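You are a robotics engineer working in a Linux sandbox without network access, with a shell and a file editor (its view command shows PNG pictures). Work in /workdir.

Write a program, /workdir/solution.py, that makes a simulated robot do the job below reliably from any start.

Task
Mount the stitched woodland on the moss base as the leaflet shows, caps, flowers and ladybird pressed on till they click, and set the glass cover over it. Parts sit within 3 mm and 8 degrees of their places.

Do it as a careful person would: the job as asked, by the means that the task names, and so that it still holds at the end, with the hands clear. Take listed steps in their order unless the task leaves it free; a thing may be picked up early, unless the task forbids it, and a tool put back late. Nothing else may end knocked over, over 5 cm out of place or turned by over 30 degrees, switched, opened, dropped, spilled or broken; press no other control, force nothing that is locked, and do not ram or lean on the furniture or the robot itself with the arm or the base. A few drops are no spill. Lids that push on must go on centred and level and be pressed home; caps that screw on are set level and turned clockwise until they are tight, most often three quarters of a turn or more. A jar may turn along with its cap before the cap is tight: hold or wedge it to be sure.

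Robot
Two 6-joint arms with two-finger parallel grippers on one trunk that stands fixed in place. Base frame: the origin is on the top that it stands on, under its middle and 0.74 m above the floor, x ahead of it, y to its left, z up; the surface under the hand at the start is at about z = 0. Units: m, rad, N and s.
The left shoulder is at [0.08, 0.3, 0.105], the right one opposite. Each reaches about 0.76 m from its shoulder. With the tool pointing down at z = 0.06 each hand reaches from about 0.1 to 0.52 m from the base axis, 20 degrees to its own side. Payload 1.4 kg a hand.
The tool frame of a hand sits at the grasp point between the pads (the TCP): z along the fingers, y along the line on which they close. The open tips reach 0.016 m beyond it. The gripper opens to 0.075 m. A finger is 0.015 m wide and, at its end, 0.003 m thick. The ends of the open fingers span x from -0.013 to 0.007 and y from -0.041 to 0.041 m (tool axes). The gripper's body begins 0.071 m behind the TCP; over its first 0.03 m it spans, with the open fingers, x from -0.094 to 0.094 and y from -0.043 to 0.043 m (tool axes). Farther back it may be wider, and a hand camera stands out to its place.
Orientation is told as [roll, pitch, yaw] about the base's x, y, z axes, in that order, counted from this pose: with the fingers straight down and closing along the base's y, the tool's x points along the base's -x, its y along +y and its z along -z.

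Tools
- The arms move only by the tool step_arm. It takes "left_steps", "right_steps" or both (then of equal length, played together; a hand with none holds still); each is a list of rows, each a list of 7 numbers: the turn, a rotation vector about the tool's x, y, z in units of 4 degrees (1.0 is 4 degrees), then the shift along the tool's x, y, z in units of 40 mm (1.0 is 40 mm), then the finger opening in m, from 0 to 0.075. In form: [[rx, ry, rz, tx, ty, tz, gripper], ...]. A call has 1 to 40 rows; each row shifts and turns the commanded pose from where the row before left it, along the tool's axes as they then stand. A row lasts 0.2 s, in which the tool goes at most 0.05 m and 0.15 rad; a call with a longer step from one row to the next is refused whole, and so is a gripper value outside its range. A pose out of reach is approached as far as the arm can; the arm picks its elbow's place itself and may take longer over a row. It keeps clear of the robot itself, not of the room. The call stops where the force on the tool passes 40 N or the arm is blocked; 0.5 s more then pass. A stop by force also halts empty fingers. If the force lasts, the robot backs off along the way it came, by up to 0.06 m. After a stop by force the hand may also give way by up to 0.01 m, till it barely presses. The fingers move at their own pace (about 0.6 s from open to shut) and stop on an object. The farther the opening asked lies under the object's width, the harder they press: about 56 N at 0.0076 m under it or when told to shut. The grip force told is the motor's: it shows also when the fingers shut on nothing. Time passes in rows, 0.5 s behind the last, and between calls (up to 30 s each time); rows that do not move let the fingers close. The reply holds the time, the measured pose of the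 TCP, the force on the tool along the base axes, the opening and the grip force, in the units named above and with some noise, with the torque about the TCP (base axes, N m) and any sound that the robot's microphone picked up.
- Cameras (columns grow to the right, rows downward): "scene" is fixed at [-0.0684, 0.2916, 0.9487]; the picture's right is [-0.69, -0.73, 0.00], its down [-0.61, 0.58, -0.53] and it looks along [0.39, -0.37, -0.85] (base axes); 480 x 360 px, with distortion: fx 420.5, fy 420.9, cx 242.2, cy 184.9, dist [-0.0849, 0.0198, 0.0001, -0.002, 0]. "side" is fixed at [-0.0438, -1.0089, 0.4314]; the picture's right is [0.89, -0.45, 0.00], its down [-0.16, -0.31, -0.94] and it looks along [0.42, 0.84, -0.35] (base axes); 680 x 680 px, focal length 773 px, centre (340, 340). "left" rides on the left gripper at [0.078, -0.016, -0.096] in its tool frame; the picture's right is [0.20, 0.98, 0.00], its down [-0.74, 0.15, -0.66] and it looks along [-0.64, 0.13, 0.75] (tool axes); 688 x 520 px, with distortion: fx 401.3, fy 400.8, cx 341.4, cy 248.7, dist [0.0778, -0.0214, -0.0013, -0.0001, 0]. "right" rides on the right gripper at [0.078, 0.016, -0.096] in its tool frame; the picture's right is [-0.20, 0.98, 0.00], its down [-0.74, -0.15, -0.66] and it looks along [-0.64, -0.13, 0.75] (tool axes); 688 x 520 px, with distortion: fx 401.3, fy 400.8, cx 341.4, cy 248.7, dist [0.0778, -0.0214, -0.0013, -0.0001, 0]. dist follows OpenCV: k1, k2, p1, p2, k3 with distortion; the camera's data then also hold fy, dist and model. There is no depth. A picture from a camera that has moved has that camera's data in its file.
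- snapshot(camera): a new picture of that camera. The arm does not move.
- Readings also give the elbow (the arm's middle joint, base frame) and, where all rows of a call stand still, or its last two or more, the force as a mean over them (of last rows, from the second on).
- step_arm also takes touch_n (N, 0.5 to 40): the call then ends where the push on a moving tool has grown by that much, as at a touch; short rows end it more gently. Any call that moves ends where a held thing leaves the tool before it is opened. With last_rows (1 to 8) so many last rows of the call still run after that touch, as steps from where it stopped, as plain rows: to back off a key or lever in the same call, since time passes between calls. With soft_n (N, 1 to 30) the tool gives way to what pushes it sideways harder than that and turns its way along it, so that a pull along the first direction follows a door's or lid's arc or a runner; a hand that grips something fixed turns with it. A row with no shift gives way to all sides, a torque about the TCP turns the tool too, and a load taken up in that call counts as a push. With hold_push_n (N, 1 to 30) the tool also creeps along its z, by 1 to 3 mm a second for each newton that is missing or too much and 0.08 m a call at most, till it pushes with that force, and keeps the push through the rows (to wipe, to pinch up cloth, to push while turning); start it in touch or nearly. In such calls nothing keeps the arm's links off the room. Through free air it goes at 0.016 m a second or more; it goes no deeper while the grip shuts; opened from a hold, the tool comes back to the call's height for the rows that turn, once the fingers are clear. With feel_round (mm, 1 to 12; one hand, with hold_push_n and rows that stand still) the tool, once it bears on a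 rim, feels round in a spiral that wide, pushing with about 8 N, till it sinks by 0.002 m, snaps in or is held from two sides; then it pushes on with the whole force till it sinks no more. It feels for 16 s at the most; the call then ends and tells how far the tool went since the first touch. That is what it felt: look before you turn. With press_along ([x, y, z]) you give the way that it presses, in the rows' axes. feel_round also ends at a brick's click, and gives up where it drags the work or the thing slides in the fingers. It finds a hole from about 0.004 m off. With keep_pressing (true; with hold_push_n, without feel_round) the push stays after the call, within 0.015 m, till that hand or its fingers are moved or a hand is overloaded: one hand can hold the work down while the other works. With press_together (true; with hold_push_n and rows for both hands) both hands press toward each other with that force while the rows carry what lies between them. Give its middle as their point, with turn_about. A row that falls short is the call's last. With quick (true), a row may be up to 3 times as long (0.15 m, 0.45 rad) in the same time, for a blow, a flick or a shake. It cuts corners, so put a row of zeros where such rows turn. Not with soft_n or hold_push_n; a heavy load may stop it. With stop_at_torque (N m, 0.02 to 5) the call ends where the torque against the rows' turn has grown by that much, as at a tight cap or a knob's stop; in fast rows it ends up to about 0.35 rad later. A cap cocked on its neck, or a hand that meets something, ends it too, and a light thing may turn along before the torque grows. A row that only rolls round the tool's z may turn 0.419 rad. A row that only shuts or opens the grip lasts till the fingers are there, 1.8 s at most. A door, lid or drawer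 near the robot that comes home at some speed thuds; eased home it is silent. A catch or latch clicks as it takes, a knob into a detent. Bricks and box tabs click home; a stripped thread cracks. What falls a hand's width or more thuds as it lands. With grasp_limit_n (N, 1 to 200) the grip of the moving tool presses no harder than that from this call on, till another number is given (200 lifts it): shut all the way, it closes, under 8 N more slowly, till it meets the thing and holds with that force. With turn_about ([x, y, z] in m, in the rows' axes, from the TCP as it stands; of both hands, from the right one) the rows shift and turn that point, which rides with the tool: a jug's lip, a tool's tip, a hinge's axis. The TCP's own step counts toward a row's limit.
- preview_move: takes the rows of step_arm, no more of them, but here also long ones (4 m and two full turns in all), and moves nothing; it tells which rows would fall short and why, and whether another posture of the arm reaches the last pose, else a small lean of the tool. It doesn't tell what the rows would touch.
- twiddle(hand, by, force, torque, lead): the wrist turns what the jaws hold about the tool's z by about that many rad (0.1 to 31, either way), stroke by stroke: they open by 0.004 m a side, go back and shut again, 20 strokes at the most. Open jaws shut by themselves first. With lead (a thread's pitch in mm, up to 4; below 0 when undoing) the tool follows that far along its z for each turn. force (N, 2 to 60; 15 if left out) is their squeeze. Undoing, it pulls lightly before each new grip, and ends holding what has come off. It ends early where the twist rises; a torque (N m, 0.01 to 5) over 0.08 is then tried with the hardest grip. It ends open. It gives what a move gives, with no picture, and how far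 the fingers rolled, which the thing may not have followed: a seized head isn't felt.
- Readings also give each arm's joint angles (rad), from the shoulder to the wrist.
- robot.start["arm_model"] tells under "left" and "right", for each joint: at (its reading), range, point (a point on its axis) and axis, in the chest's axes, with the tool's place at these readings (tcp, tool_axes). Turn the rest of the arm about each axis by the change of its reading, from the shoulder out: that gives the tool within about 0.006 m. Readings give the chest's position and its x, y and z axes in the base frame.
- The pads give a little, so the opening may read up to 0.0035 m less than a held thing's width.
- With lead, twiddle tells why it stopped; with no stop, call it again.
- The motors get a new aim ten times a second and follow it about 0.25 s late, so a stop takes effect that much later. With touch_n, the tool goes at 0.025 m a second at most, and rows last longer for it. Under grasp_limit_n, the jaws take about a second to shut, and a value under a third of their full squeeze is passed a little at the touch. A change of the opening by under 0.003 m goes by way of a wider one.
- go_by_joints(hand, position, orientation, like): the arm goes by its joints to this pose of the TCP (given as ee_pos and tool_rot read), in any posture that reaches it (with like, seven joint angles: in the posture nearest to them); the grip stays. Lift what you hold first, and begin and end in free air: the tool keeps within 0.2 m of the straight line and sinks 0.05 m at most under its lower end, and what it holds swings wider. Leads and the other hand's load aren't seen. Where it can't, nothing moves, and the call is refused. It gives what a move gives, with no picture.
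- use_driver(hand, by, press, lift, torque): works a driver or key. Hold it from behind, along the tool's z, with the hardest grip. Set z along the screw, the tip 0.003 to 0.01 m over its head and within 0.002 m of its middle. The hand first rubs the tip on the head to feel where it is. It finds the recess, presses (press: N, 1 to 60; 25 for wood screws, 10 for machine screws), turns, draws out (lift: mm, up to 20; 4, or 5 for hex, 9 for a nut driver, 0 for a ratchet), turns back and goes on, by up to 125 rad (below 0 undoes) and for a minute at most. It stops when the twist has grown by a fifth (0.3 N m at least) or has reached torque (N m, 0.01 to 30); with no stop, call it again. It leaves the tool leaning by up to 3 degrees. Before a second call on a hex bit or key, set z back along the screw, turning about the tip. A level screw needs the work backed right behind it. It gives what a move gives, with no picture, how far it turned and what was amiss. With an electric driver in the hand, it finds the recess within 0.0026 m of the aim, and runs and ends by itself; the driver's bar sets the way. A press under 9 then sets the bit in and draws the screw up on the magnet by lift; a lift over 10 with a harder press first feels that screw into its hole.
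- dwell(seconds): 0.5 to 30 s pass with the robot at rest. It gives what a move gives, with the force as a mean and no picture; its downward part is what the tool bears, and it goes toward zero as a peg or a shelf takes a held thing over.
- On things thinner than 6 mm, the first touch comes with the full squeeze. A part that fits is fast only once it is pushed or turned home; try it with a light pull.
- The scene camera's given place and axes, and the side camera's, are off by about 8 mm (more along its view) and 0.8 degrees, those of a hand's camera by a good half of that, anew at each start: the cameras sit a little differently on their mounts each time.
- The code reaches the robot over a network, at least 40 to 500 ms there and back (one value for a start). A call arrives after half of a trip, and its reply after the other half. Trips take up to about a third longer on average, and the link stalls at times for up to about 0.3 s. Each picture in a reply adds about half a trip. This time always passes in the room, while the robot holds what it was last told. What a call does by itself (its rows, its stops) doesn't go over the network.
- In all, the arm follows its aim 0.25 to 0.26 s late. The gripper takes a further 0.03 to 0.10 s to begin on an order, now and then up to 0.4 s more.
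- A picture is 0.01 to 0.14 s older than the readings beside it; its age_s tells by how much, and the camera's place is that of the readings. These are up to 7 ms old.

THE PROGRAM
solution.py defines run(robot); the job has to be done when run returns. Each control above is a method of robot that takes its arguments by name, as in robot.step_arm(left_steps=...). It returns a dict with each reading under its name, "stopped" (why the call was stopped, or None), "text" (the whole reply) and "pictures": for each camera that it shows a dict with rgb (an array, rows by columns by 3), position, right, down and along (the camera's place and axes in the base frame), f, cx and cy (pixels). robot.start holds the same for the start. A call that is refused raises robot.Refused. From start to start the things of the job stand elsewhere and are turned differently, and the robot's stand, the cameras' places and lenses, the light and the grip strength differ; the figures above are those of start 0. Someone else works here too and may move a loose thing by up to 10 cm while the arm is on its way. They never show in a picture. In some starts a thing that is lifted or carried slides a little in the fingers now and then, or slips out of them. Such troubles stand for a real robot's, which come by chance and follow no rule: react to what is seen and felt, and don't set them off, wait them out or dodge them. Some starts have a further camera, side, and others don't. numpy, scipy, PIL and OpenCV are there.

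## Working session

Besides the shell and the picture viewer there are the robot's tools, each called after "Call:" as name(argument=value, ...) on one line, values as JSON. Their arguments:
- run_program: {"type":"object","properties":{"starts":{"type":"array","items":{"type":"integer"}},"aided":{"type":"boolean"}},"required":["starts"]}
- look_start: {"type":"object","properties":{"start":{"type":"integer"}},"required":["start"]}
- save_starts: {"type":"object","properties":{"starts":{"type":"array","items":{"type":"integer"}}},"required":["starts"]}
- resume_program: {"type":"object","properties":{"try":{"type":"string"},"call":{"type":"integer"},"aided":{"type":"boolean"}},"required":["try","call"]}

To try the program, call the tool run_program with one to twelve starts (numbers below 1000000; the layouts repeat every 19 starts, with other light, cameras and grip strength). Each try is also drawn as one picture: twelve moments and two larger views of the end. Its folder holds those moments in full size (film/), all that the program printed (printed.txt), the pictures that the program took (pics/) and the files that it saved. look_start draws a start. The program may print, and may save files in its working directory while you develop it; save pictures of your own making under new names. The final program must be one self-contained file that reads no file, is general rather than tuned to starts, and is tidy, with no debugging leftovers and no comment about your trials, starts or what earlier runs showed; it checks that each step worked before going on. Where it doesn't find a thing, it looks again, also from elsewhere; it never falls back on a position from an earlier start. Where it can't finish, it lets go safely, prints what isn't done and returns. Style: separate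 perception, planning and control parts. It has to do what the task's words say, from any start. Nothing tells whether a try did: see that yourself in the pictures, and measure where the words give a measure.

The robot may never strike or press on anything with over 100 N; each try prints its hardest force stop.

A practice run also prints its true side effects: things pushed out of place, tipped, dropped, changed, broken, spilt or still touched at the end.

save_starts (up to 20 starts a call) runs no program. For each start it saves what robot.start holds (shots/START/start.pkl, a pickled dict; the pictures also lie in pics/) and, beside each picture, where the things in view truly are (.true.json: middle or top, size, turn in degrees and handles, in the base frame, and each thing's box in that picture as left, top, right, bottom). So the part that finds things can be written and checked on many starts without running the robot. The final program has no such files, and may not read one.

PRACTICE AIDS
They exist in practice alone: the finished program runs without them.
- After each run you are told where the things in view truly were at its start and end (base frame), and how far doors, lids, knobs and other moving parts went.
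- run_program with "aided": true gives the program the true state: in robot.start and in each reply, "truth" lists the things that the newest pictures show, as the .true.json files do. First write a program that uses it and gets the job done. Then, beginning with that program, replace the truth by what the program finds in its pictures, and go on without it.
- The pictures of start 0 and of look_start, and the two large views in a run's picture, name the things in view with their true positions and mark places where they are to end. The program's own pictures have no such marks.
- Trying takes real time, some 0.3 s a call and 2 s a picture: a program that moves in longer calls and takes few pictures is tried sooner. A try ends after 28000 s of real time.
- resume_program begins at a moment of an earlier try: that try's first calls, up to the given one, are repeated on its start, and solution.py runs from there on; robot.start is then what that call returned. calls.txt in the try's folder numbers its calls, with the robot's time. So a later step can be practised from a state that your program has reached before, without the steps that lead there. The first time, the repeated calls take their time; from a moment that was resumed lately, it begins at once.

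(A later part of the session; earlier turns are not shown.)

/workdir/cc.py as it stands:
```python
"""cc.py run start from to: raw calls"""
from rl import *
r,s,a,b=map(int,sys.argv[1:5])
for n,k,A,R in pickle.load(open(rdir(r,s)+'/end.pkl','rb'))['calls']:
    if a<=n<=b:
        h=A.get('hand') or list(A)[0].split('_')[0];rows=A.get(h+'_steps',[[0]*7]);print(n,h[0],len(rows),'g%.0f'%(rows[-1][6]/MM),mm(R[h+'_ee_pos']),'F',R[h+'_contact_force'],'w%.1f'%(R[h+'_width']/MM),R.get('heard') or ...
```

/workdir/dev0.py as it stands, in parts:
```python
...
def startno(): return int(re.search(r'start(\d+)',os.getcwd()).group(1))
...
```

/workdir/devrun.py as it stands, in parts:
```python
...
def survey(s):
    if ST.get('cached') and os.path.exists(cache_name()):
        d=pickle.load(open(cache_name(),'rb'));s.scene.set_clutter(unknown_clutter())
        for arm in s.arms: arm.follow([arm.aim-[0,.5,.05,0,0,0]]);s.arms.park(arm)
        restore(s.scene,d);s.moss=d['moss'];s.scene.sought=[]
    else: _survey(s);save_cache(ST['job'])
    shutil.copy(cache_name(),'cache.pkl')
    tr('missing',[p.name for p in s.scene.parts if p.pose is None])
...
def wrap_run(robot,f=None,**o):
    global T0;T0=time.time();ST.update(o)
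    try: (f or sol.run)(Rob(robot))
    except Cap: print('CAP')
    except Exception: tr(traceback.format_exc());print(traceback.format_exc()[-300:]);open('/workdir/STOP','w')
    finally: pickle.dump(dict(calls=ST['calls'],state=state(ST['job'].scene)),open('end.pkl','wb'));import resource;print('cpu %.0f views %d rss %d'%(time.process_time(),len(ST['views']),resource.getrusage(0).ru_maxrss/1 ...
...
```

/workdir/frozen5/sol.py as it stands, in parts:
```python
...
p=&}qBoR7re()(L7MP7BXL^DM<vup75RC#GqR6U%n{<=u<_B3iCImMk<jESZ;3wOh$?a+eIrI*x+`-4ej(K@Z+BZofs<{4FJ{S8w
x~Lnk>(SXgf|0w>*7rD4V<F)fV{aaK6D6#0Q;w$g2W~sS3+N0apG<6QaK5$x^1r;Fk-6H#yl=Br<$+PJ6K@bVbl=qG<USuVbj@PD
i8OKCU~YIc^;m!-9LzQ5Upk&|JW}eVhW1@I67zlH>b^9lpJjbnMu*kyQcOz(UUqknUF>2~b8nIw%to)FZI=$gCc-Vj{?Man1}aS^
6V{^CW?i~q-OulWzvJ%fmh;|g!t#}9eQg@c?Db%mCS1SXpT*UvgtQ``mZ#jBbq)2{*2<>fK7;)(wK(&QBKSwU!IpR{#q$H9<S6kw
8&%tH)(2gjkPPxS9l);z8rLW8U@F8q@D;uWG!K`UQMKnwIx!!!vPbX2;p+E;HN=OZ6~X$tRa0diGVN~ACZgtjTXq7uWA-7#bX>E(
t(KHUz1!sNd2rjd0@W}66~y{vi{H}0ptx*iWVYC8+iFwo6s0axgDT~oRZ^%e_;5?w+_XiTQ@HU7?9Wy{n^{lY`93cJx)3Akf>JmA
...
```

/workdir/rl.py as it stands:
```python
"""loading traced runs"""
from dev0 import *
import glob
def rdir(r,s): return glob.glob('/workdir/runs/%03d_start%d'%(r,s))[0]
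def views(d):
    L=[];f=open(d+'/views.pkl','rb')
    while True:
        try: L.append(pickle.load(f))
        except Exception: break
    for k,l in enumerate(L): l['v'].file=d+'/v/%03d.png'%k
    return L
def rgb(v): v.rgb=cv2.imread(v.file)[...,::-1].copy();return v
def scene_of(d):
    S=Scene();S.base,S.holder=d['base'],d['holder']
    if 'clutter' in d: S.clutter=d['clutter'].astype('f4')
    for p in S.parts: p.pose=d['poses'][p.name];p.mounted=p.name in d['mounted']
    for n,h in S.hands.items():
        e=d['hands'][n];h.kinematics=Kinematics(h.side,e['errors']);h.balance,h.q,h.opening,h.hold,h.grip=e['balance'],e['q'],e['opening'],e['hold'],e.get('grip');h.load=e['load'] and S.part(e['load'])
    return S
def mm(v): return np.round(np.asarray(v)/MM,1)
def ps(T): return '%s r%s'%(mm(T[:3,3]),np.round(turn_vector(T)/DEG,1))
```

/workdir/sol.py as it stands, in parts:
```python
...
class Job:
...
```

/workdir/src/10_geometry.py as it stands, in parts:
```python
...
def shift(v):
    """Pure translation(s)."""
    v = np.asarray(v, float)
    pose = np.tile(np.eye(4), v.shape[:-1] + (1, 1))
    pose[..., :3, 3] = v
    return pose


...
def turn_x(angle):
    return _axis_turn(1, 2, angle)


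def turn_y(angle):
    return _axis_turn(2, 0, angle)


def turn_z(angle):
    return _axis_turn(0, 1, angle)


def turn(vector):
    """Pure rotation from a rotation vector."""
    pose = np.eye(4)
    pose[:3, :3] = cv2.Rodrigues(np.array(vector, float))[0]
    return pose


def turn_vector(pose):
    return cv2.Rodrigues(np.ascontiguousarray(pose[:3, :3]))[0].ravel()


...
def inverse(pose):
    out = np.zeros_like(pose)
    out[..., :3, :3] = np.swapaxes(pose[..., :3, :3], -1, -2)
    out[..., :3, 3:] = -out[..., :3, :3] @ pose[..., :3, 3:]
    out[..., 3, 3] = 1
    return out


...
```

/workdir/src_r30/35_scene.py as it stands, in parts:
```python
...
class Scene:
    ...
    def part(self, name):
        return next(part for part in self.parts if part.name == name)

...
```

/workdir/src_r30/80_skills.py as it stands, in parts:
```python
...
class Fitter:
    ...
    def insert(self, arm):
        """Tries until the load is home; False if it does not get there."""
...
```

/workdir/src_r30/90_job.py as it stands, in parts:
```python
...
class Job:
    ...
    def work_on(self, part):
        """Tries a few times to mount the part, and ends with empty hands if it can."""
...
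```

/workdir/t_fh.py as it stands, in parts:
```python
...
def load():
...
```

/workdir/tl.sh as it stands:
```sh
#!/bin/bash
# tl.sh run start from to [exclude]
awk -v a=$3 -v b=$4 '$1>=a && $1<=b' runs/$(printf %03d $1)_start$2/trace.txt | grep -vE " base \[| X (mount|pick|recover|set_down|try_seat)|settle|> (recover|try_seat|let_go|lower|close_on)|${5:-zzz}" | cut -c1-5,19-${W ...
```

View /workdir/v/a.png

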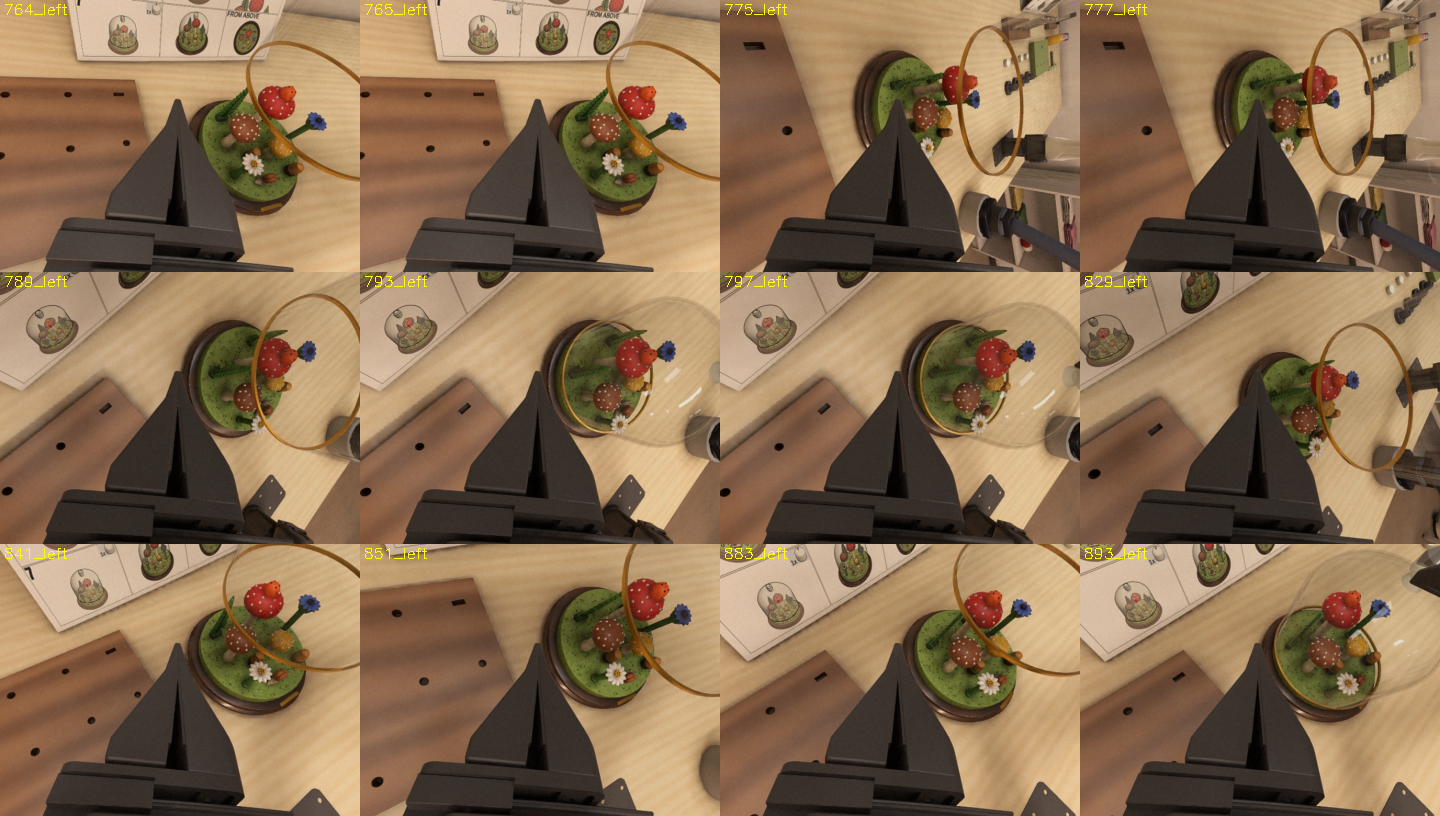

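```bash
cd /workdir && grep -H "!!.*blocked" runs/0[12]*/trace.txt | cut -c6-110 | tail -30
```

```text
019_start30/trace.txt: 927 2389.8   213    !! step_arm stopped in row 7 (right hand): the arm was blocked
019_start37/trace.txt: 434  981.9    87    !! step_arm stopped in row 7 (right hand): the arm was blocked
022_start51/trace.txt: 411  877.3    97    !! step_arm stopped in row 19 (right hand): the arm was blocke
022_start51/trace.txt: 429  905.1    99    !! step_arm stopped in row 13 (right hand): the arm was blocke
022_start51/trace.txt: 434  915.6    99    !! step_arm stopped in row 19 (right hand): the arm was blocke
022_start51/trace.txt: 449  938.6   102    !! step_arm stopped in row 13 (right hand): the arm was blocke
022_start51/trace.txt: 454  949.1   102    !! step_arm stopped in row 19 (right hand): the arm was blocke
022_start51/trace.txt: 477  988.3   106    !! step_arm stopped in row 17 (right hand): the arm was blocke
022_start51/trace.txt: 495 1017.1   109    !! step_arm stopped in row 13 (right hand): the arm was blocke
022_start51/trace.txt: 500 1027.2   109    !! step_arm stopped in row 19 (right hand): the arm was blocke
022_start51/trace.txt: 518 1056.3   112    !! step_arm stopped in row 13 (right hand): the arm was blocke
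022_start51/trace.txt: 521 1061.5   112    !! step_arm stopped in row 9 (right hand): the arm was blocked
022_start54/trace.txt: 400  750.0    92    !! step_arm stopped in row 7 (left hand): the arm was blocked;
023_start70/trace.txt: 403  790.5   130    !! step_arm stopped in row 19 (right hand): the arm was blocke
023_start70/trace.txt: 426  822.8   133    !! step_arm stopped in row 17 (right hand): the arm was blocke
023_start70/trace.txt: 449  854.5   135    !! step_arm stopped in row 18 (right hand): the arm was blocke
023_start70/trace.txt: 467  878.5   136    !! step_arm stopped in row 13 (right hand): the arm was blocke
023_start70/trace.txt: 472  888.0   137    !! step_arm stopped in row 19 (right hand): the arm was blocke
023_start70/trace.txt: 495  920.0   139    !! step_arm stopped in row 17 (right hand): the arm was blocke
023_start70/trace.txt: 516  948.4   141    !! step_arm stopped in row 8 (right hand): the arm was blocked
023_start73/trace.txt: 155  330.4    70    !! step_arm stopped in row 7 (left hand): the arm was blocked;
023_start73/trace.txt: 277  562.1    92    !! step_arm stopped in row 7 (left hand): the arm was blocked;
023_start73/trace.txt: 339  671.0   103    !! step_arm stopped in row 7 (left hand): the arm was blocked;
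023_start75/trace.txt: 612 1474.7   277    !! step_arm stopped in row 19 (right hand): the arm was blocke
023_start75/trace.txt: 632 1506.7   280    !! step_arm stopped in row 18 (right hand): the arm was blocke
023_start75/trace.txt: 655 1541.5   283    !! step_arm stopped in row 17 (right hand): the arm was blocke
023_start75/trace.txt: 678 1578.2   286    !! step_arm stopped in row 17 (right hand): the arm was blocke
023_start75/trace.txt: 691 1600.0   288    !! step_arm stopped in row 18 (right hand): the arm was blocke
023_start75/trace.txt: 709 1627.3   291    !! step_arm stopped in row 13 (right hand): the arm was blocke
023_start75/trace.txt: 712 1633.4   292    !! step_arm stopped in row 9 (right hand): the arm was blocked
```

```bash
cd /workdir && W=200 ./tl.sh 19 30 922 929; python3 cc.py 19 30 924 928; W=200 ./tl.sh 19 37 430 436;  W=200 ./tl.sh 23 73 153 157; cat > tmp/bl.py <<'EOF'
import sys;sys.path.insert(0,'/workdir')
from rl import *
for r,s,k in ((19,30,927),(19,37,434),(23,73,155),(23,70,403)):
    for n,kk,A,R in pickle.load(open(rdir(r,s)+'/end.pkl','rb'))['calls']:
        if n==k: print(R['text'][:1100] if r==19 and s==30 else '');print(np.round(np.array(list(A.values())[0])*[4,4,4,40,40,40,1],1)[:9])
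EOF
python3 tmp/bl.py
```

```text
 924 dip 11.6 F[-1. -5. 0.6] w4.0 off [0.5 0.5 4.9]
 925 press 13 F[0.8 2.4 11.3] w4.0 off [15.4 7.8 -30.3] 
 926 look right #287
 926 NOMATCH
 926 glance_at_base off [15.5 7.5 -30.4] T [-169.7 -103.2 -21.5] tilt 6
 927 !! step_arm stopped in row 7 (right hand): the arm was blocked; the commanded pose is now the measured one right joints allow a turn about the tool's z of: [1.396, -1.745] | stops
 927 press 23 F[-0.7 -0.8 4.3] w4.0 off [13.4 6.9 -28. ] 
 927 = True
 928 relax off [12.7 6.9 -26.8]
924 r 7 g0 [252.6 270.3  94. ] F [-1.0, -5.0, 0.6] w4.0  
925 r 13 g0 [245.4 260.8  58.7] F [0.8, 2.4, 11.3] w4.0  
927 r 7 g0 [246.3 262.   61. ] F [-0.7, -0.8, 4.3] w4.0  
928 r 3 g0 [246.7 262.3  62.2] F [-1.0, -1.1, 1.0] w4.0  
 431 dip 13.8 F[-4.8 -5.4 1.6] w4.3 off [1.4 -1.3 10.9]
 432 press 13 F[-1.4 -1.8 13.6] w4.3 off [2.7 -4.4 5.8] 
 433 look right #130
 433 NOMATCH
 433 glance_at_base off [3.1 -4.1 5.8] T [4. 2.2 11.5] tilt 3
 434 !! step_arm stopped in row 7 (right hand): the arm was blocked; the commanded pose is now the measured one right joints allow a turn about the tool's z of: [0.349, -1.396] | stops
 434 press 23 F[-2.6 -3.5 2.1] w4.3 off [1.6 -0.3 10. ] 
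 434 = True
 435 relax off [1.2 -0.6 10.5]
 153 relax off [0.3 0.8 -0.6]
 154 look left #56
 154 glance_at_base off [-0.4 -0.3 0.3] T [-0. -0.6 -0. ] tilt 2
 155 !! step_arm stopped in row 7 (left hand): the arm was blocked; the commanded pose is now the measured one left joints allow a turn about the tool's z of: [2.094, -2.094] | stops s
 155 press 23 F[0.9 -1.3 3.5] w17.8 off [-1. 0.7 -1.3] 
 155 = True
 156 relax off [-0.3 0.9 0.2]
clock: 2389.8
left_ee_pos: [0.0842, 0.6334, 0.2963]
left_tool_rot: [0.002, -0.646, 1.494]
left_contact_force: [-0.2, -1.2, -0.2]
left_moment: [0.03, -0.01, 0.0]
left_width: 0.028
left_grasp_force: 0.1
left_joint angles: [-1.497, -0.005, 0.0, 1.201, 1.299, 1.571, -0.003]
left_elbow: [0.0609, 0.3191, 0.3691]
right_ee_pos: [0.2463, 0.262, 0.061]
right_tool_rot: [0.021, -0.78, 0.566]
right_contact_force: [-0.7, -0.8, 4.3]
right_moment: [-0.09, 0.06, -0.02]
right_width: 0.004
right_grasp_force: 57.2
right_joint angles: [1.349, 0.925, 0.0, 0.86, 0.731, 2.073, 0.611]
right_elbow: [0.111, -0.0749, 0.2641]
right joints allow a turn about the tool's z of: [1.396, -1.745]
chest position: [0.0001, -0.0001, 0.1051]
chest axes: [[1.0, 0.0, 0.0], [0.0, 1.0, 0.0], [0.0, 0.0, 1.0]]
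stops so far: 2
stopped in row 7 (right hand): the arm was blocked; the commanded pose is now the measured one
[[ 0.4  4.6 -1.8 23.1 -2.9  6.8  0. ]
 [-0.7  1.6 -0.4 10.4  4.1  9.9  0. ]
 [ 0.9  0.8 -0.5  8.2 -1.1 10.8  0. ]
 [ 2.4  1.7 -1.2 12.6 -7.2  9.7  0. ]
 [ 2.7  3.4 -1.9 19.  -9.8  8.   0. ]
 [ 0.9  2.9 -1.2 13.1 -4.5  1.8  0. ]
 [-1.9 -0.2  0.5 -2.2  7.   0.   0. ]]

[[-2.5  2.2  2.  14.3  8.5  5.8  0. ]
 [-0.2  0.3  0.2  5.1 -2.4  7.8  0. ]
 [ 1.1  1.5  0.4  8.8 -6.   6.7  0. ]
 [ 0.8  3.2  1.2 15.3 -2.9  5.4  0. ]
 [-0.6  4.1  1.9 19.4  3.5  4.6  0. ]
 [-1.8  1.9  1.3  9.7  7.1  1.5  0. ]
 [-0.5 -1.8 -0.6 -6.9 -0.1  1.3  0. ]]

[[-1.6  6.2 -0.3 29.3  5.6 14.1  0. ]
 [-0.7  2.9 -0.1 14.2  2.5 18.   0. ]
 [ 1.   3.2 -0.1 15.2 -2.8 17.6  0. ]
 [ 1.7  4.9 -0.3 22.2 -4.2 15.6  0. ]
 [ 0.9  6.6 -0.6 28.4 -1.6 13.6  0. ]
 [-0.8  3.8 -0.3 15.7  2.7  4.4  0. ]
 [-1.4 -1.4  0.1 -6.   4.   0.9  0. ]]

[[-1.1  2.4  1.4 16.   3.6  5.3  0. ]
 [-0.7  1.1  0.7 10.1  0.8  6.7  0. ]
 [ 1.   1.2  0.4  9.5 -4.7  6.6  0. ]
 [ 1.1  3.6  1.4 19.3 -2.6  4.5  0. ]
 [-0.8  4.5  2.  23.6  4.3  3.7  0. ]
 [-2.3  3.4  1.8 19.   8.1  4.9  0. ]
 [-2.1  1.2  0.9 10.   5.3  7.   0. ]
 [-0.4  0.1  0.1  4.5 -1.3  8.1  0. ]
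 [ 1.3  1.   0.2  7.4 -6.2  7.2  0. ]]
```

```bash
cd /workdir && cat > solution.py <<'EOF'
import sys;sys.path.insert(0,'/workdir')
from devrun import *
WHAT={15:['cover'],1:['short fern'],16:['tall fern','short fern'],0:['tall fern'],2:['tall fern','short fern']}
def f(robot):
    job=Job(robot);job.watcher.survey();job.is_due=lambda p: not p.mounted;job.groundwork=lambda p: []
    for n in WHAT[startno()%19]: job.work_on(job.scene.part(n));print(n,job.scene.part(n).mounted)
def run(robot): wrap_run(robot,f,cached=True,cap=14)
EOF
cp solution.py tmp/part_test.py; rm -f STOP
```

```text
(no output)
```

Call:
run_program(starts=[91,72,96,77,92,78], aided=true)

```text
start 91: the program ran to its end; ended at 353 s after 123 calls; force stops 0; side effects: none; picture: runs/031_start91/film.png
truly, at the start (base frame, m): moss base middle [0.304, 0.152, 0.017], turned -89.0 degrees; stitched snail middle [0.113, 0.544, 0.018], turned -108.0 degrees; stitched acorn middle [0.136, 0.129, 0.021], turned -20.0 degrees; stitched acorn middle [0.176, 0.456, 0.021], turned 132.0 degrees; tall fern middle [0.507, 0.532, 0.005], turned -166.0 degrees; short fern middle [0.587, 0.588, 0.005], turned 15.0 degrees; medium toadstool stalk middle [0.54, 0.452, 0.033], turned -45.0 degrees; tall toadstool stalk middle [0.421, 0.49, 0.05], turned -90.0 degrees; short flower stem middle [0.158, 0.31, 0.027], turned -90.0 degrees; tall flower stem middle [0.421, 0.42, 0.046], turned -90.0 degrees; glass cover middle [0.405, -0.208, 0.091], turned -5.0 degrees; toadstool cap middle [0.051, 0.077, 0.009], turned 114.0 degrees; toadstool cap middle [0.105, -0.11, 0.01], turned -79.0 degrees; toadstool cap middle [0.235, -0.031, 0.014], turned -124.0 degrees; flower head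 middle [0.413, 0.583, 0.027], turned 156.0 degrees; flower head middle [0.202, 0.566, 0.009], turned 130.0 degrees
truly, at the end (base frame, m): moss base middle [0.304, 0.152, 0.017], turned -89.0 degrees; stitched snail middle [0.113, 0.544, 0.018], turned -108.0 degrees; stitched acorn middle [0.136, 0.129, 0.021], turned -20.0 degrees; stitched acorn middle [0.176, 0.456, 0.021], turned 132.0 degrees; tall fern middle [0.507, 0.532, 0.005], turned -166.0 degrees; short fern middle [0.587, 0.588, 0.005], turned 15.0 degrees; short toadstool stalk middle [0.161, 0.214, 0.023], turned 60.0 degrees; medium toadstool stalk middle [0.54, 0.452, 0.033], turned -45.0 degrees; tall toadstool stalk middle [0.421, 0.49, 0.05], turned -90.0 degrees; short flower stem middle [0.158, 0.31, 0.027], turned -90.0 degrees; tall flower stem middle [0.421, 0.42, 0.046], turned -90.0 degrees; glass cover middle [0.381, -0.276, 0.091], turned -97.0 degrees; toadstool cap middle [0.051, 0.077, 0.009], turned 114.0 degrees; toadstool cap middle [0.105, -0.11, 0.01], turned -79.0 degrees; toadstool cap middle [0.235, -0.031, 0.014], turned -124.0 degrees; flower head middle [0.413, 0.583, 0.027], turned 156.0 degrees
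Setback: stopped in row 6 (right hand): the arm was blocked; the commanded pose is now the measured one.
Setback: stopped in row 7 (right hand): the arm was blocked; the commanded pose is now the measured one.
Setback: out of the right hand's reach.
Setback: out of the right hand's reach.
Setback: out of the right hand's reach.
cover False
cpu 58 views 45 rss 244

start 72: the program ran to its end; ended at 122 s after 41 calls; force stops 0; side effects: none; picture: runs/031_start72/film.png
truly, at the start (base frame, m): moss base middle [0.304, 0.152, 0.017], turned -89.0 degrees; stitched snail middle [0.113, 0.544, 0.018], turned -108.0 degrees; stitched acorn middle [0.136, 0.129, 0.021], turned -20.0 degrees; stitched acorn middle [0.176, 0.456, 0.021], turned 132.0 degrees; tall fern middle [0.507, 0.532, 0.005], turned -166.0 degrees; short fern middle [0.587, 0.588, 0.005], turned 15.0 degrees; short toadstool stalk middle [0.161, 0.214, 0.023], turned 60.0 degrees; medium toadstool stalk middle [0.54, 0.452, 0.033], turned -45.0 degrees; tall toadstool stalk middle [0.421, 0.49, 0.05], turned -90.0 degrees; short flower stem middle [0.158, 0.31, 0.027], turned -90.0 degrees; tall flower stem middle [0.421, 0.42, 0.046], turned -90.0 degrees; glass cover middle [0.406, -0.208, 0.091], turned -5.0 degrees; toadstool cap middle [0.051, 0.077, 0.009], turned 114.0 degrees; toadstool cap middle [0.105, -0.11, 0.01], turned -79.0 degrees; toadstool cap middle [0.235, -0.031, 0.014], turned -124.0 degrees; flower head middle [0.413, 0.583, 0.027], turned 156.0 degrees
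truly, at the end (base frame, m): moss base middle [0.304, 0.152, 0.017], turned -89.0 degrees; stitched snail middle [0.113, 0.544, 0.018], turned -108.0 degrees; stitched acorn middle [0.136, 0.129, 0.021], turned -20.0 degrees; stitched acorn middle [0.176, 0.456, 0.021], turned 132.0 degrees; tall fern middle [0.507, 0.532, 0.005], turned -166.0 degrees; short fern middle [0.587, 0.588, 0.005], turned 15.0 degrees; short toadstool stalk middle [0.161, 0.214, 0.023], turned 60.0 degrees; medium toadstool stalk middle [0.54, 0.452, 0.033], turned -45.0 degrees; tall toadstool stalk middle [0.421, 0.49, 0.05], turned -90.0 degrees; short flower stem middle [0.158, 0.31, 0.027], turned -90.0 degrees; tall flower stem middle [0.421, 0.42, 0.046], turned -90.0 degrees; glass cover middle [0.394, -0.214, 0.091], turned -73.0 degrees; toadstool cap middle [0.051, 0.077, 0.009], turned 114.0 degrees; toadstool cap middle [0.105, -0.11, 0.01], turned -79.0 degrees; toadstool cap middle [0.235, -0.031, 0.014], turned -124.0 degrees; flower head middle [0.413, 0.583, 0.027], turned 156.0 degrees
Setback: stopped in row 6 (right hand): the arm was blocked; the commanded pose is now the measured one.
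Setback: stopped in row 6 (right hand): the arm was blocked; the commanded pose is now the measured one.
Setback: out of the right hand's reach.
Setback: out of the right hand's reach.
Setback: out of the right hand's reach.
cover False
cpu 6 views 6 rss 189

start 96: the program ran to its end; ended at 363 s after 163 calls; force stops 0; side effects: none; picture: runs/031_start96/film.png
truly, at the start (base frame, m): moss base middle [0.313, 0.246, 0.017], turned 90.0 degrees; stitched snail middle [0.17, 0.505, 0.018], turned -15.0 degrees; stitched acorn middle [0.19, 0.614, 0.01], turned -55.0 degrees; stitched acorn middle [0.128, 0.561, 0.021], turned 148.0 degrees; tall fern middle [0.48, 0.442, 0.05], turned -123.0 degrees; short fern middle [0.475, 0.25, 0.005], turned -162.0 degrees; short toadstool stalk middle [0.484, 0.497, 0.008], turned 89.0 degrees; medium toadstool stalk middle [0.105, 0.687, 0.033], turned 99.0 degrees; tall toadstool stalk middle [0.421, 0.59, 0.05], turned -90.0 degrees; short flower stem middle [0.442, 0.378, 0.027], turned -77.0 degrees; tall flower stem middle [0.421, 0.52, 0.046], turned -90.0 degrees; glass cover middle [0.187, -0.105, 0.091], turned -106.0 degrees; toadstool cap middle [0.232, 0.081, 0.009], turned 109.0 degrees; toadstool cap middle [0.509, -0.016, 0.01], turned -108.0 degrees; toadstool cap middle [0.146, 0.159, 0.014], turned -25.0 degrees; flower head middle [0.297, 0.52, 0.027], turned 150.0 degrees
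truly, at the end (base frame, m): moss base middle [0.313, 0.246, 0.017], turned 90.0 degrees; stitched snail middle [0.17, 0.505, 0.018], turned -15.0 degrees; stitched acorn middle [0.19, 0.614, 0.01], turned -55.0 degrees; stitched acorn middle [0.128, 0.561, 0.021], turned 148.0 degrees; tall fern middle [0.48, 0.442, 0.05], turned -123.0 degrees; short fern middle [0.269, 0.294, 0.064], turned 91.0 degrees; short toadstool stalk middle [0.484, 0.497, 0.008], turned 89.0 degrees; medium toadstool stalk middle [0.105, 0.687, 0.033], turned 99.0 degrees; tall toadstool stalk middle [0.421, 0.59, 0.05], turned -90.0 degrees; short flower stem middle [0.442, 0.378, 0.027], turned -77.0 degrees; tall flower stem middle [0.421, 0.52, 0.046], turned -90.0 degrees; glass cover middle [0.187, -0.105, 0.091], turned -106.0 degrees; toadstool cap middle [0.232, 0.081, 0.009], turned 109.0 degrees; toadstool cap middle [0.509, -0.016, 0.01], turned -108.0 degrees; toadstool cap middle [0.146, 0.159, 0.014], turned -25.0 degrees; flower head middle [0.297, 0.52, 0.027], turned 150.0 degrees
Setback: out of the left hand's reach.
Setback: the left hand did not get hold of the short fern.
short fern True
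cpu 45 views 54 rss 244

start 77: the program ran to its end; ended at 316 s after 171 calls; force stops 0; side effects: wd fern1 is still touched; picture: runs/031_start77/film.png
truly, at the start (base frame, m): moss base middle [0.313, 0.246, 0.017], turned 90.0 degrees; stitched snail middle [0.17, 0.505, 0.018], turned -15.0 degrees; stitched acorn middle [0.19, 0.614, 0.01], turned -55.0 degrees; stitched acorn middle [0.128, 0.561, 0.021], turned 148.0 degrees; tall fern middle [0.48, 0.442, 0.05], turned -123.0 degrees; short fern middle [0.475, 0.25, 0.005], turned -162.0 degrees; short toadstool stalk middle [0.484, 0.497, 0.008], turned 89.0 degrees; medium toadstool stalk middle [0.105, 0.687, 0.033], turned 99.0 degrees; tall toadstool stalk middle [0.421, 0.59, 0.05], turned -90.0 degrees; short flower stem middle [0.442, 0.378, 0.027], turned -77.0 degrees; tall flower stem middle [0.421, 0.52, 0.046], turned -90.0 degrees; glass cover middle [0.187, -0.105, 0.091], turned -106.0 degrees; toadstool cap middle [0.232, 0.081, 0.009], turned 109.0 degrees; toadstool cap middle [0.509, -0.016, 0.01], turned -108.0 degrees; toadstool cap middle [0.146, 0.159, 0.014], turned -25.0 degrees; flower head middle [0.297, 0.52, 0.027], turned 150.0 degrees
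truly, at the end (base frame, m): moss base middle [0.313, 0.246, 0.017], turned 90.0 degrees; stitched snail middle [0.17, 0.505, 0.018], turned -15.0 degrees; stitched acorn middle [0.19, 0.614, 0.01], turned -55.0 degrees; stitched acorn middle [0.128, 0.561, 0.021], turned 148.0 degrees; tall fern middle [0.48, 0.442, 0.05], turned -123.0 degrees; short fern middle [0.267, 0.294, 0.064], turned 89.0 degrees; short toadstool stalk middle [0.484, 0.497, 0.008], turned 89.0 degrees; medium toadstool stalk middle [0.105, 0.687, 0.033], turned 99.0 degrees; tall toadstool stalk middle [0.421, 0.59, 0.05], turned -90.0 degrees; short flower stem middle [0.442, 0.378, 0.027], turned -77.0 degrees; tall flower stem middle [0.421, 0.52, 0.046], turned -90.0 degrees; glass cover middle [0.187, -0.105, 0.091], turned -106.0 degrees; toadstool cap middle [0.232, 0.081, 0.009], turned 109.0 degrees; toadstool cap middle [0.509, -0.016, 0.01], turned -108.0 degrees; toadstool cap middle [0.146, 0.159, 0.014], turned -25.0 degrees; flower head middle [0.297, 0.52, 0.027], turned 150.0 degrees
Setback: the right hand did not get hold of the short fern.
short fern True
cpu 19 views 40 rss 184

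start 92: the program ran to its end; ended at 562 s after 211 calls; force stops 0; side effects: none; picture: runs/031_start92/film.png
truly, at the start (base frame, m): moss base middle [0.313, -0.169, 0.017], turned -84.0 degrees; stitched snail middle [0.19, 0.182, 0.007], turned -58.0 degrees; stitched acorn middle [0.544, 0.178, 0.021], turned -115.0 degrees; stitched acorn middle [0.357, -0.013, 0.01], turned -178.0 degrees; tall fern middle [0.346, 0.319, 0.005], turned -113.0 degrees; short fern middle [0.092, -0.091, 0.005], turned -172.0 degrees; short toadstool stalk middle [0.455, 0.273, 0.028], turned 38.0 degrees; medium toadstool stalk middle [0.536, 0.24, 0.033], turned 105.0 degrees; tall toadstool stalk middle [0.421, 0.19, 0.05], turned -90.0 degrees; short flower stem middle [0.332, 0.361, 0.027], turned 31.0 degrees; tall flower stem middle [0.421, 0.12, 0.046], turned -90.0 degrees; glass cover middle [0.136, -0.489, 0.091], turned -110.0 degrees; toadstool cap middle [0.386, -0.347, 0.009], turned -85.0 degrees; toadstool cap middle [0.386, -0.45, 0.01], turned 139.0 degrees; toadstool cap middle [0.15, -0.318, 0.014], turned -1.0 degrees; flower head middle [0.152, 0.009, 0.009], turned 45.0 degrees
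truly, at the end (base frame, m): moss base middle [0.313, -0.169, 0.017], turned -84.0 degrees; stitched snail middle [0.19, 0.182, 0.007], turned -58.0 degrees; stitched acorn middle [0.544, 0.178, 0.021], turned -115.0 degrees; stitched acorn middle [0.357, -0.013, 0.01], turned -178.0 degrees; tall fern middle [0.36, -0.122, 0.073], turned 95.0 degrees; short fern middle [0.361, -0.212, 0.064], turned 96.0 degrees; short toadstool stalk middle [0.455, 0.273, 0.028], turned 38.0 degrees; medium toadstool stalk middle [0.536, 0.24, 0.033], turned 105.0 degrees; tall toadstool stalk middle [0.421, 0.19, 0.05], turned -90.0 degrees; short flower stem middle [0.332, 0.361, 0.027], turned 31.0 degrees; tall flower stem middle [0.421, 0.12, 0.046], turned -90.0 degrees; glass cover middle [0.136, -0.489, 0.091], turned -110.0 degrees; toadstool cap middle [0.386, -0.347, 0.009], turned -85.0 degrees; toadstool cap middle [0.386, -0.45, 0.01], turned 139.0 degrees; toadstool cap middle [0.15, -0.318, 0.014], turned -1.0 degrees; flower head middle [0.152, 0.009, 0.009], turned 45.0 degrees
tall fern True
short fern True
cpu 72 views 72 rss 361

start 78: the program ran to its end; ended at 230 s after 120 calls; force stops 0; side effects: none; picture: runs/031_start78/film.png
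truly, at the start (base frame, m): moss base middle [0.316, -0.03, 0.017], turned -90.0 degrees; stitched snail middle [0.133, 0.406, 0.018], turned -48.0 degrees; stitched acorn middle [0.472, 0.096, 0.021], turned -49.0 degrees; stitched acorn middle [0.526, 0.278, 0.021], turned 65.0 degrees; tall fern middle [0.581, 0.201, 0.005], turned -52.0 degrees; short fern middle [0.456, -0.073, 0.005], turned 51.0 degrees; short toadstool stalk middle [0.585, 0.292, 0.023], turned -87.0 degrees; medium toadstool stalk middle [0.132, 0.06, 0.033], turned 98.0 degrees; tall toadstool stalk middle [0.421, 0.29, 0.05], turned -90.0 degrees; short flower stem middle [0.324, 0.101, 0.027], turned -58.0 degrees; tall flower stem middle [0.421, 0.22, 0.046], turned -90.0 degrees; glass cover middle [0.248, -0.399, 0.091], turned 81.0 degrees; toadstool cap middle [0.448, -0.256, 0.009], turned 90.0 degrees; toadstool cap middle [0.305, -0.241, 0.01], turned 118.0 degrees; toadstool cap middle [0.159, -0.19, 0.014], turned 24.0 degrees; flower head middle [0.178, 0.308, 0.009], turned 29.0 degrees
truly, at the end (base frame, m): moss base middle [0.316, -0.03, 0.017], turned -90.0 degrees; stitched snail middle [0.133, 0.406, 0.018], turned -48.0 degrees; stitched acorn middle [0.472, 0.096, 0.021], turned -49.0 degrees; stitched acorn middle [0.526, 0.278, 0.021], turned 65.0 degrees; tall fern middle [0.368, 0.012, 0.073], turned -89.0 degrees; short fern middle [0.36, -0.078, 0.064], turned 89.0 degrees; short toadstool stalk middle [0.585, 0.292, 0.023], turned -87.0 degrees; medium toadstool stalk middle [0.132, 0.06, 0.033], turned 98.0 degrees; tall toadstool stalk middle [0.421, 0.29, 0.05], turned -90.0 degrees; short flower stem middle [0.324, 0.101, 0.027], turned -58.0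 degrees; tall flower stem middle [0.421, 0.22, 0.046], turned -90.0 degrees; glass cover middle [0.248, -0.399, 0.091], turned 81.0 degrees; toadstool cap middle [0.448, -0.256, 0.009], turned 90.0 degrees; toadstool cap middle [0.305, -0.241, 0.01], turned 118.0 degrees; toadstool cap middle [0.159, -0.19, 0.014], turned 24.0 degrees; flower head middle [0.178, 0.308, 0.009], turned 29.0 degrees
tall fern True
short fern True
cpu 15 views 31 rss 181
```

```bash
cd /workdir && cp tmp/final_r30.py solution.py; W=170 ./tl.sh 31 72 5 45 "look"; cat > tmp/bl.py <<'EOF'
import sys;sys.path.insert(0,'/workdir')
from rl import *
for r,s in ((31,72),(31,91)):
    C=pickle.load(open(rdir(r,s)+'/end.pkl','rb'))['calls']
    for i,(n,kk,A,R) in enumerate(C):
        if R['stopped']:
            P=C[i-1][3]
            print(n,'before',P['right_joint angles'],P['right_ee_pos'],P['right_contact_force'],P['right_moment']);print('after',R['right_joint angles'],R['right_ee_pos'],R['right_contact_force']);print(np.round(np.array(list(A.values())[0])*[4,4,4,40,40,40,1],1)[:9,:6])
EOF
python3 tmp/bl.py; grep -n "JOINT_LOW\b.*=\|JOINT_HIGH.*=" src/20*.py
```

```text
 6 travel right [-0.8 -0.3 1.35 1.3 -0. -0. ] miss [-0.1 1.4 -1.9]
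 6 missing []
 6 plan cover cost 2.1 right 27/165/-60 pick 
 6 > pick ('right', 'cover', '[386.4 -214.4 1.9] r[-0.4 -0.5 -1.8]')
 7 travel right [-0.64 0.1 2.01 1.2 0.91 0.75] miss [-0.7 -0.7 0.7]
 8 confirm cover 0.88 [-2.7 -4.1 0.5] r[0.4 0. 1.7]
 10 travel right [-0.09 -0.47 2.17 0.48 0.72 -0.48] miss [-0. -1.1 2.4]
 11 glide miss [-0.8 -0.7 0.7] F[-0.5 -0.9 2.1] w45.0 
 11 reach_round d [0. 0. 0.] 0.88
 12 = F[-0.6 -1.6 4.4] w27.4
 13 glide miss [-0.1 0.4 -3.8] F[-1.8 0.6 -9.8] w27.4 
 13 plan cover cost 2.8 right 27/166/-60 
 13 > set_cover 
 14 travel right [1.04 0.33 0.87 0.8 0.25 -0.08] miss [1.8 -0.5 -3.8]
 16 travel left [0.82 -0.25 2.09 1.26 -0.92 -1.94] miss [0.1 -1.6 0.3]
 18 glance_at_base 
 18 measure_cover 0.84 hold [-2.4 -2.5 6. ] r[-0.5 -0.4 0.8] off [-1.3 -0.1 140.5] T [-2. 1. 141.5] tilt 1
 19 !! step_arm stopped in row 6 (right hand): the arm was blocked; the commanded pose is now the measured one right joints allow a turn about the tool's 
 19 X set_cover Trouble stopped in row 6 (right hand): the arm was blocked; the commanded pose is now the measured one
 19 PRINT Setback: stopped in row 6 (right hand): the arm was blocked; the commanded pose is now the measured one.
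 21 glide miss [1.8 3.3 5.7] F[-3.6 -3.6 -10.3] w27.4 off [14.7 -5.6 150.4]
 21 plan cover cost 2.7 right 27/166/-60 
 21 > set_cover 
 23 travel left [0.8 -0.3 1.35 1.3 0. 0. ] miss [0.6 0.6 -1.8]
 25 travel right [1.23 0.38 0.77 0.87 -0.37 0.28] miss [1.2 -0.5 -5.9]
 26 travel left [0.49 0.26 1.61 1.48 -0.9 -1.79] miss [0.6 1.1 1.1]
 28 glance_at_base 
 28 measure_cover 0.85 hold [0.2 -2.9 8.7] r[-0.7 0.6 1.2] off [3.1 -3. 135.5] T [1. -2. 135.5] tilt 2
 29 !! step_arm stopped in row 6 (right hand): the arm was blocked; the commanded pose is now the measured one right joints allow a turn about the tool's 
 29 X set_cover Trouble stopped in row 6 (right hand): the arm was blocked; the commanded pose is now the measured one
 29 PRINT Setback: stopped in row 6 (right hand): the arm was blocked; the commanded pose is now the measured one.
 30 PRINT Setback: out of the right hand's reach.
 31 PRINT Setback: out of the right hand's reach.
 32 PRINT Setback: out of the right hand's reach.
 33 PRINT Setback: out of the right hand's reach.
 33 > put_away right
 33 > set_down right
 35 travel right [0.61 -0.2 1.44 1.05 -0.83 0.7 ] miss [-1.1 1.2 -4.4]
 36 glide miss [1.9 0.8 4.2] F[-0.3 0.4 0.9] w27.4 
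 37 relax 
 39 glide miss [1.1 0.7 -0.2] F[1. -1.1 -3. ] w45.4 
 40 travel right [0.81 -0.89 2.52 0.79 -0.59 -1.84] miss [0.1 0.8 1.3]
 41 confirm cover 0.80 [-5.7 3.9 0.7] r[-0.1 0. -3.4]
19 before [1.044, 0.335, 0.0, 0.862, 0.801, 1.328, -0.08] [0.2851, 0.1587, 0.3615] [-3.2, -4.5, -10.5] [-0.04, 0.02, 0.04]
after [1.044, 0.286, 0.0, 0.991, 0.77, 1.337, -0.082] [0.2825, 0.1514, 0.3385] [-0.2, -1.6, -3.6]
[[ 0.1  0.3 -0.9  0.4  1.  -9.9]
 [ 0.3 -0.5 -0.7 -0.7  1.3 -2.3]
 [ 0.2 -0.3 -0.4  0.3  1.1 -1.4]
 [-0.2 -0.   0.8  2.7 -0.9  0.4]
 [-0.   0.   0.   2.6 -0.   0.9]
 [-0.  -0.  -0.   0.  -0.   0. ]]
29 before [1.227, 0.394, 0.0, 0.761, 0.895, 1.939, 0.278] [0.2775, 0.163, 0.3572] [2.3, 6.1, 2.6] [-0.13, 0.06, 0.05]
after [1.223, 0.344, 0.0, 0.887, 0.845, 1.936, 0.278] [0.2763, 0.1577, 0.3415] [-0.1, -0.8, -3.0]
[[ 0.4  1.4 -1.5  6.7 -1.6  3.4]
 [-0.1 -1.3  0.  -1.5 -0.7 -2.5]
 [-0.1 -1.   0.2 -0.1 -0.4 -1.1]
 [-0.3  0.3  0.7  1.6 -0.7  2.5]
 [ 0.   0.  -0.   0.3 -0.   0.2]
 [ 0.  -0.  -0.  -0.  -0.  -0. ]]
101 before [1.042, 0.344, 0.0, 0.85, 0.813, 1.326, -0.079] [0.2854, 0.1595, 0.3595] [-1.9, -5.1, -9.1] [-0.08, 0.01, 0.04]
after [1.049, 0.318, 0.0, 0.942, 0.813, 1.344, -0.086] [0.2823, 0.1531, 0.3361] [-0.3, -1.2, -4.0]
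[[-0.1  0.7 -0.8  0.8  1.8 -9.3]
 [ 0.5 -0.5 -0.9 -1.3  1.1 -1.3]
 [ 0.4 -0.3 -0.6 -0.3  1.  -0.4]
 [-0.3 -0.   0.8  2.1 -1.1  0.1]
 [ 0.  -0.  -0.   1.9  0.   0.7]
 [ 0.   0.  -0.   0.   0.   0. ]]
111 before [1.22, 0.403, 0.0, 0.75, 0.904, 1.943, 0.272] [0.2814, 0.1612, 0.3559] [2.2, 5.1, 0.5] [-0.07, 0.06, 0.09]
after [1.23, 0.337, 0.0, 0.906, 0.834, 1.95, 0.279] [0.2756, 0.1573, 0.3396] [0.5, -0.6, -3.4]
[[ 0.4  1.1 -0.8  7.4 -1.7  4. ]
 [-0.1 -1.   0.3 -0.9  1.  -2.8]
 [-0.1 -0.8  0.2  0.2  1.1 -1.5]
 [-0.1 -0.8  0.2  0.2  1.  -1.6]
 [-0.   1.3 -0.3  7.6 -0.9  6.5]
 [ 0.   0.   0.   0.1 -0.   0. ]
 [ 0.  -0.   0.   0.  -0.   0. ]]
15:JOINT_LOW = np.array([-2.58, -1.535, 0.035, -1.535, -1.535, -2.059])
16:JOINT_HIGH = np.array([2.58, 2.059, 3.054, 1.535, 1.535, 2.059])
```

```bash
cd /workdir && cat > tmp/bl2.py <<'EOF'
import sys;sys.path.insert(0,'/workdir')
from rl import *
import glob
def pose(R,h):
    r,p,y=R[h+'_tool_rot'];return shift(R[h+'_ee_pos'])@turn_z(y)@turn_y(p)@turn_x(r)@TOOL_DOWN
out=[]
for d in sorted(glob.glob('runs/02[239]_*')+glob.glob('runs/031_*')+glob.glob('runs/019_*')):
    try: C=pickle.load(open(d+'/end.pkl','rb'))['calls']
    except: continue
    cmd={};P=None
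    for n,k,A,R in C:
        if k=='go_by_joints':
            h=A['hand'];cmd[h]=pose({h+'_tool_rot':A['orientation'],h+'_ee_pos':A['position']},h)
        elif k=='step_arm':
            h=list(A)[0].split('_')[0]
            if h in cmd:
                c0=cmd[h];c=c0;L=0
                for row in A[h+'_steps']:
                    s=np.array(row[:6])*ROW_UNITS;c=c@shift(s[3:])@turn(s[:3]);L+=norm(s[3:])
                cmd[h]=c;b,a=pose(P,h),pose(R,h);bl='blocked' in (R['stopped'] or '')
                last=bl and 'row %d '%len(A[h+'_steps']) in R['stopped']
                if 'out of reach' in R['text']: cmd.pop(h)
                elif bl or not R['stopped']:
                    out.append((d[5:],n,bl,last,norm((c-b)[:3,3])/MM,norm((c-a)[:3,3])/MM,norm((a-b)[:3,3])/MM,norm((c-c0)[:3,3])/MM,L/MM,norm(turn_vector(inverse(c)@b))/DEG,norm(turn_vector(inverse(c)@a))/DEG,len(A[h+'_steps']),norm(P[h+'_contact_force']),norm(R[h+'_contact_force']),R[h+'_width']/MM,norm(np.array(A[h+'_steps'][-1][3:6]))*40))
        if R['stopped']: cmd={}
        P=R
pickle.dump(out,open('tmp/bl.pkl','wb'))
print('blocked: name n last | cmd-before, cmdmove, pathlen, rot-before, rows, Fbefore, width, lastrow')
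for o in out:
    if o[2]: print(o[0],o[1],o[3],np.round([o[4],o[7],o[8],o[9],o[11],o[12],o[14],o[15]],1))
X=np.array([o[4:] for o in out if not o[2]])
print('not blocked: count by lag-after (rows) and moved (cols)')
H=np.histogram2d(X[:,1],X[:,2],[[0,20,25,30,35,40,45,50,60,80,100,200],[0,.5,1,2,3,5,8,12,20,50,2000]])[0];print(H.astype(int))
EOF
python3 tmp/bl2.py
```

```text
blocked: name n last | cmd-before, cmdmove, pathlen, rot-before, rows, Fbefore, width, lastrow
019_start30 247 True [190.3  52.8  96.8  29.4  13.   20.9  15.2   3.8]
019_start30 927 True [182.5  97.4 114.4  31.5   7.   11.6   4.    7.3]
019_start37 434 True [182.   73.9  95.7  32.1   7.   13.8   4.3   7. ]
022_start51 411 True [204.4 222.2 261.5  36.3  19.    0.4   4.2   2.5]
022_start54 400 True [164.4 159.2 176.5  31.2   7.    5.9  11.7   7.2]
023_start70 403 True [199.6 218.  257.6  35.6  19.    3.2   4.3   2.5]
023_start73 155 True [149.2 144.8 162.3  27.    7.    2.4  17.8   7.3]
023_start73 339 True [167.  161.7 179.3  31.8   7.    2.7  11.9   7.4]
023_start75 612 True [190.5 208.8 250.4  33.6  19.    2.3   4.1   2.6]
031_start72 19 True [41.4 13.6 20.1  9.7  6.  11.9 27.4  0. ]
031_start72 29 True [44.9  8.1 15.3 10.5  6.   7.  27.4  0. ]
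031_start77 74 True [151.7 136.2 156.2  24.8  13.    4.3   4.4   3.6]
031_start91 101 True [44.2 11.  17.2  9.8  6.  10.6 27.2  0. ]
031_start91 111 True [38.3 15.2 25.6  9.9  7.   5.6 27.2  0. ]
not blocked: count by lag-after (rows) and moved (cols)
[[3075 2666 2648 1259 1298 1711 1147  717 2612 6689]
 [   8   17   23   17   28   39   46   33  103   89]
 [  12   24   37   22   27   37   62   10   33   53]
 [  17   18   25   25   31   69   49   10    5   34]
 [   5   12   22   27   42   44   35    8    1   14]
 [   1    4   19   32   37   42   13    6    0    4]
 [   5    1    9   23   35   32   18    7    1    7]
 [   1    2    3   26   87   59   42   24    0    2]
 [   0    0    3   11  112   94   39   26    0    1]
 [   1    0    1    2    7   49   36    6    1    0]
 [   1    3    1    0    1   18   15   14    0    0]]
```

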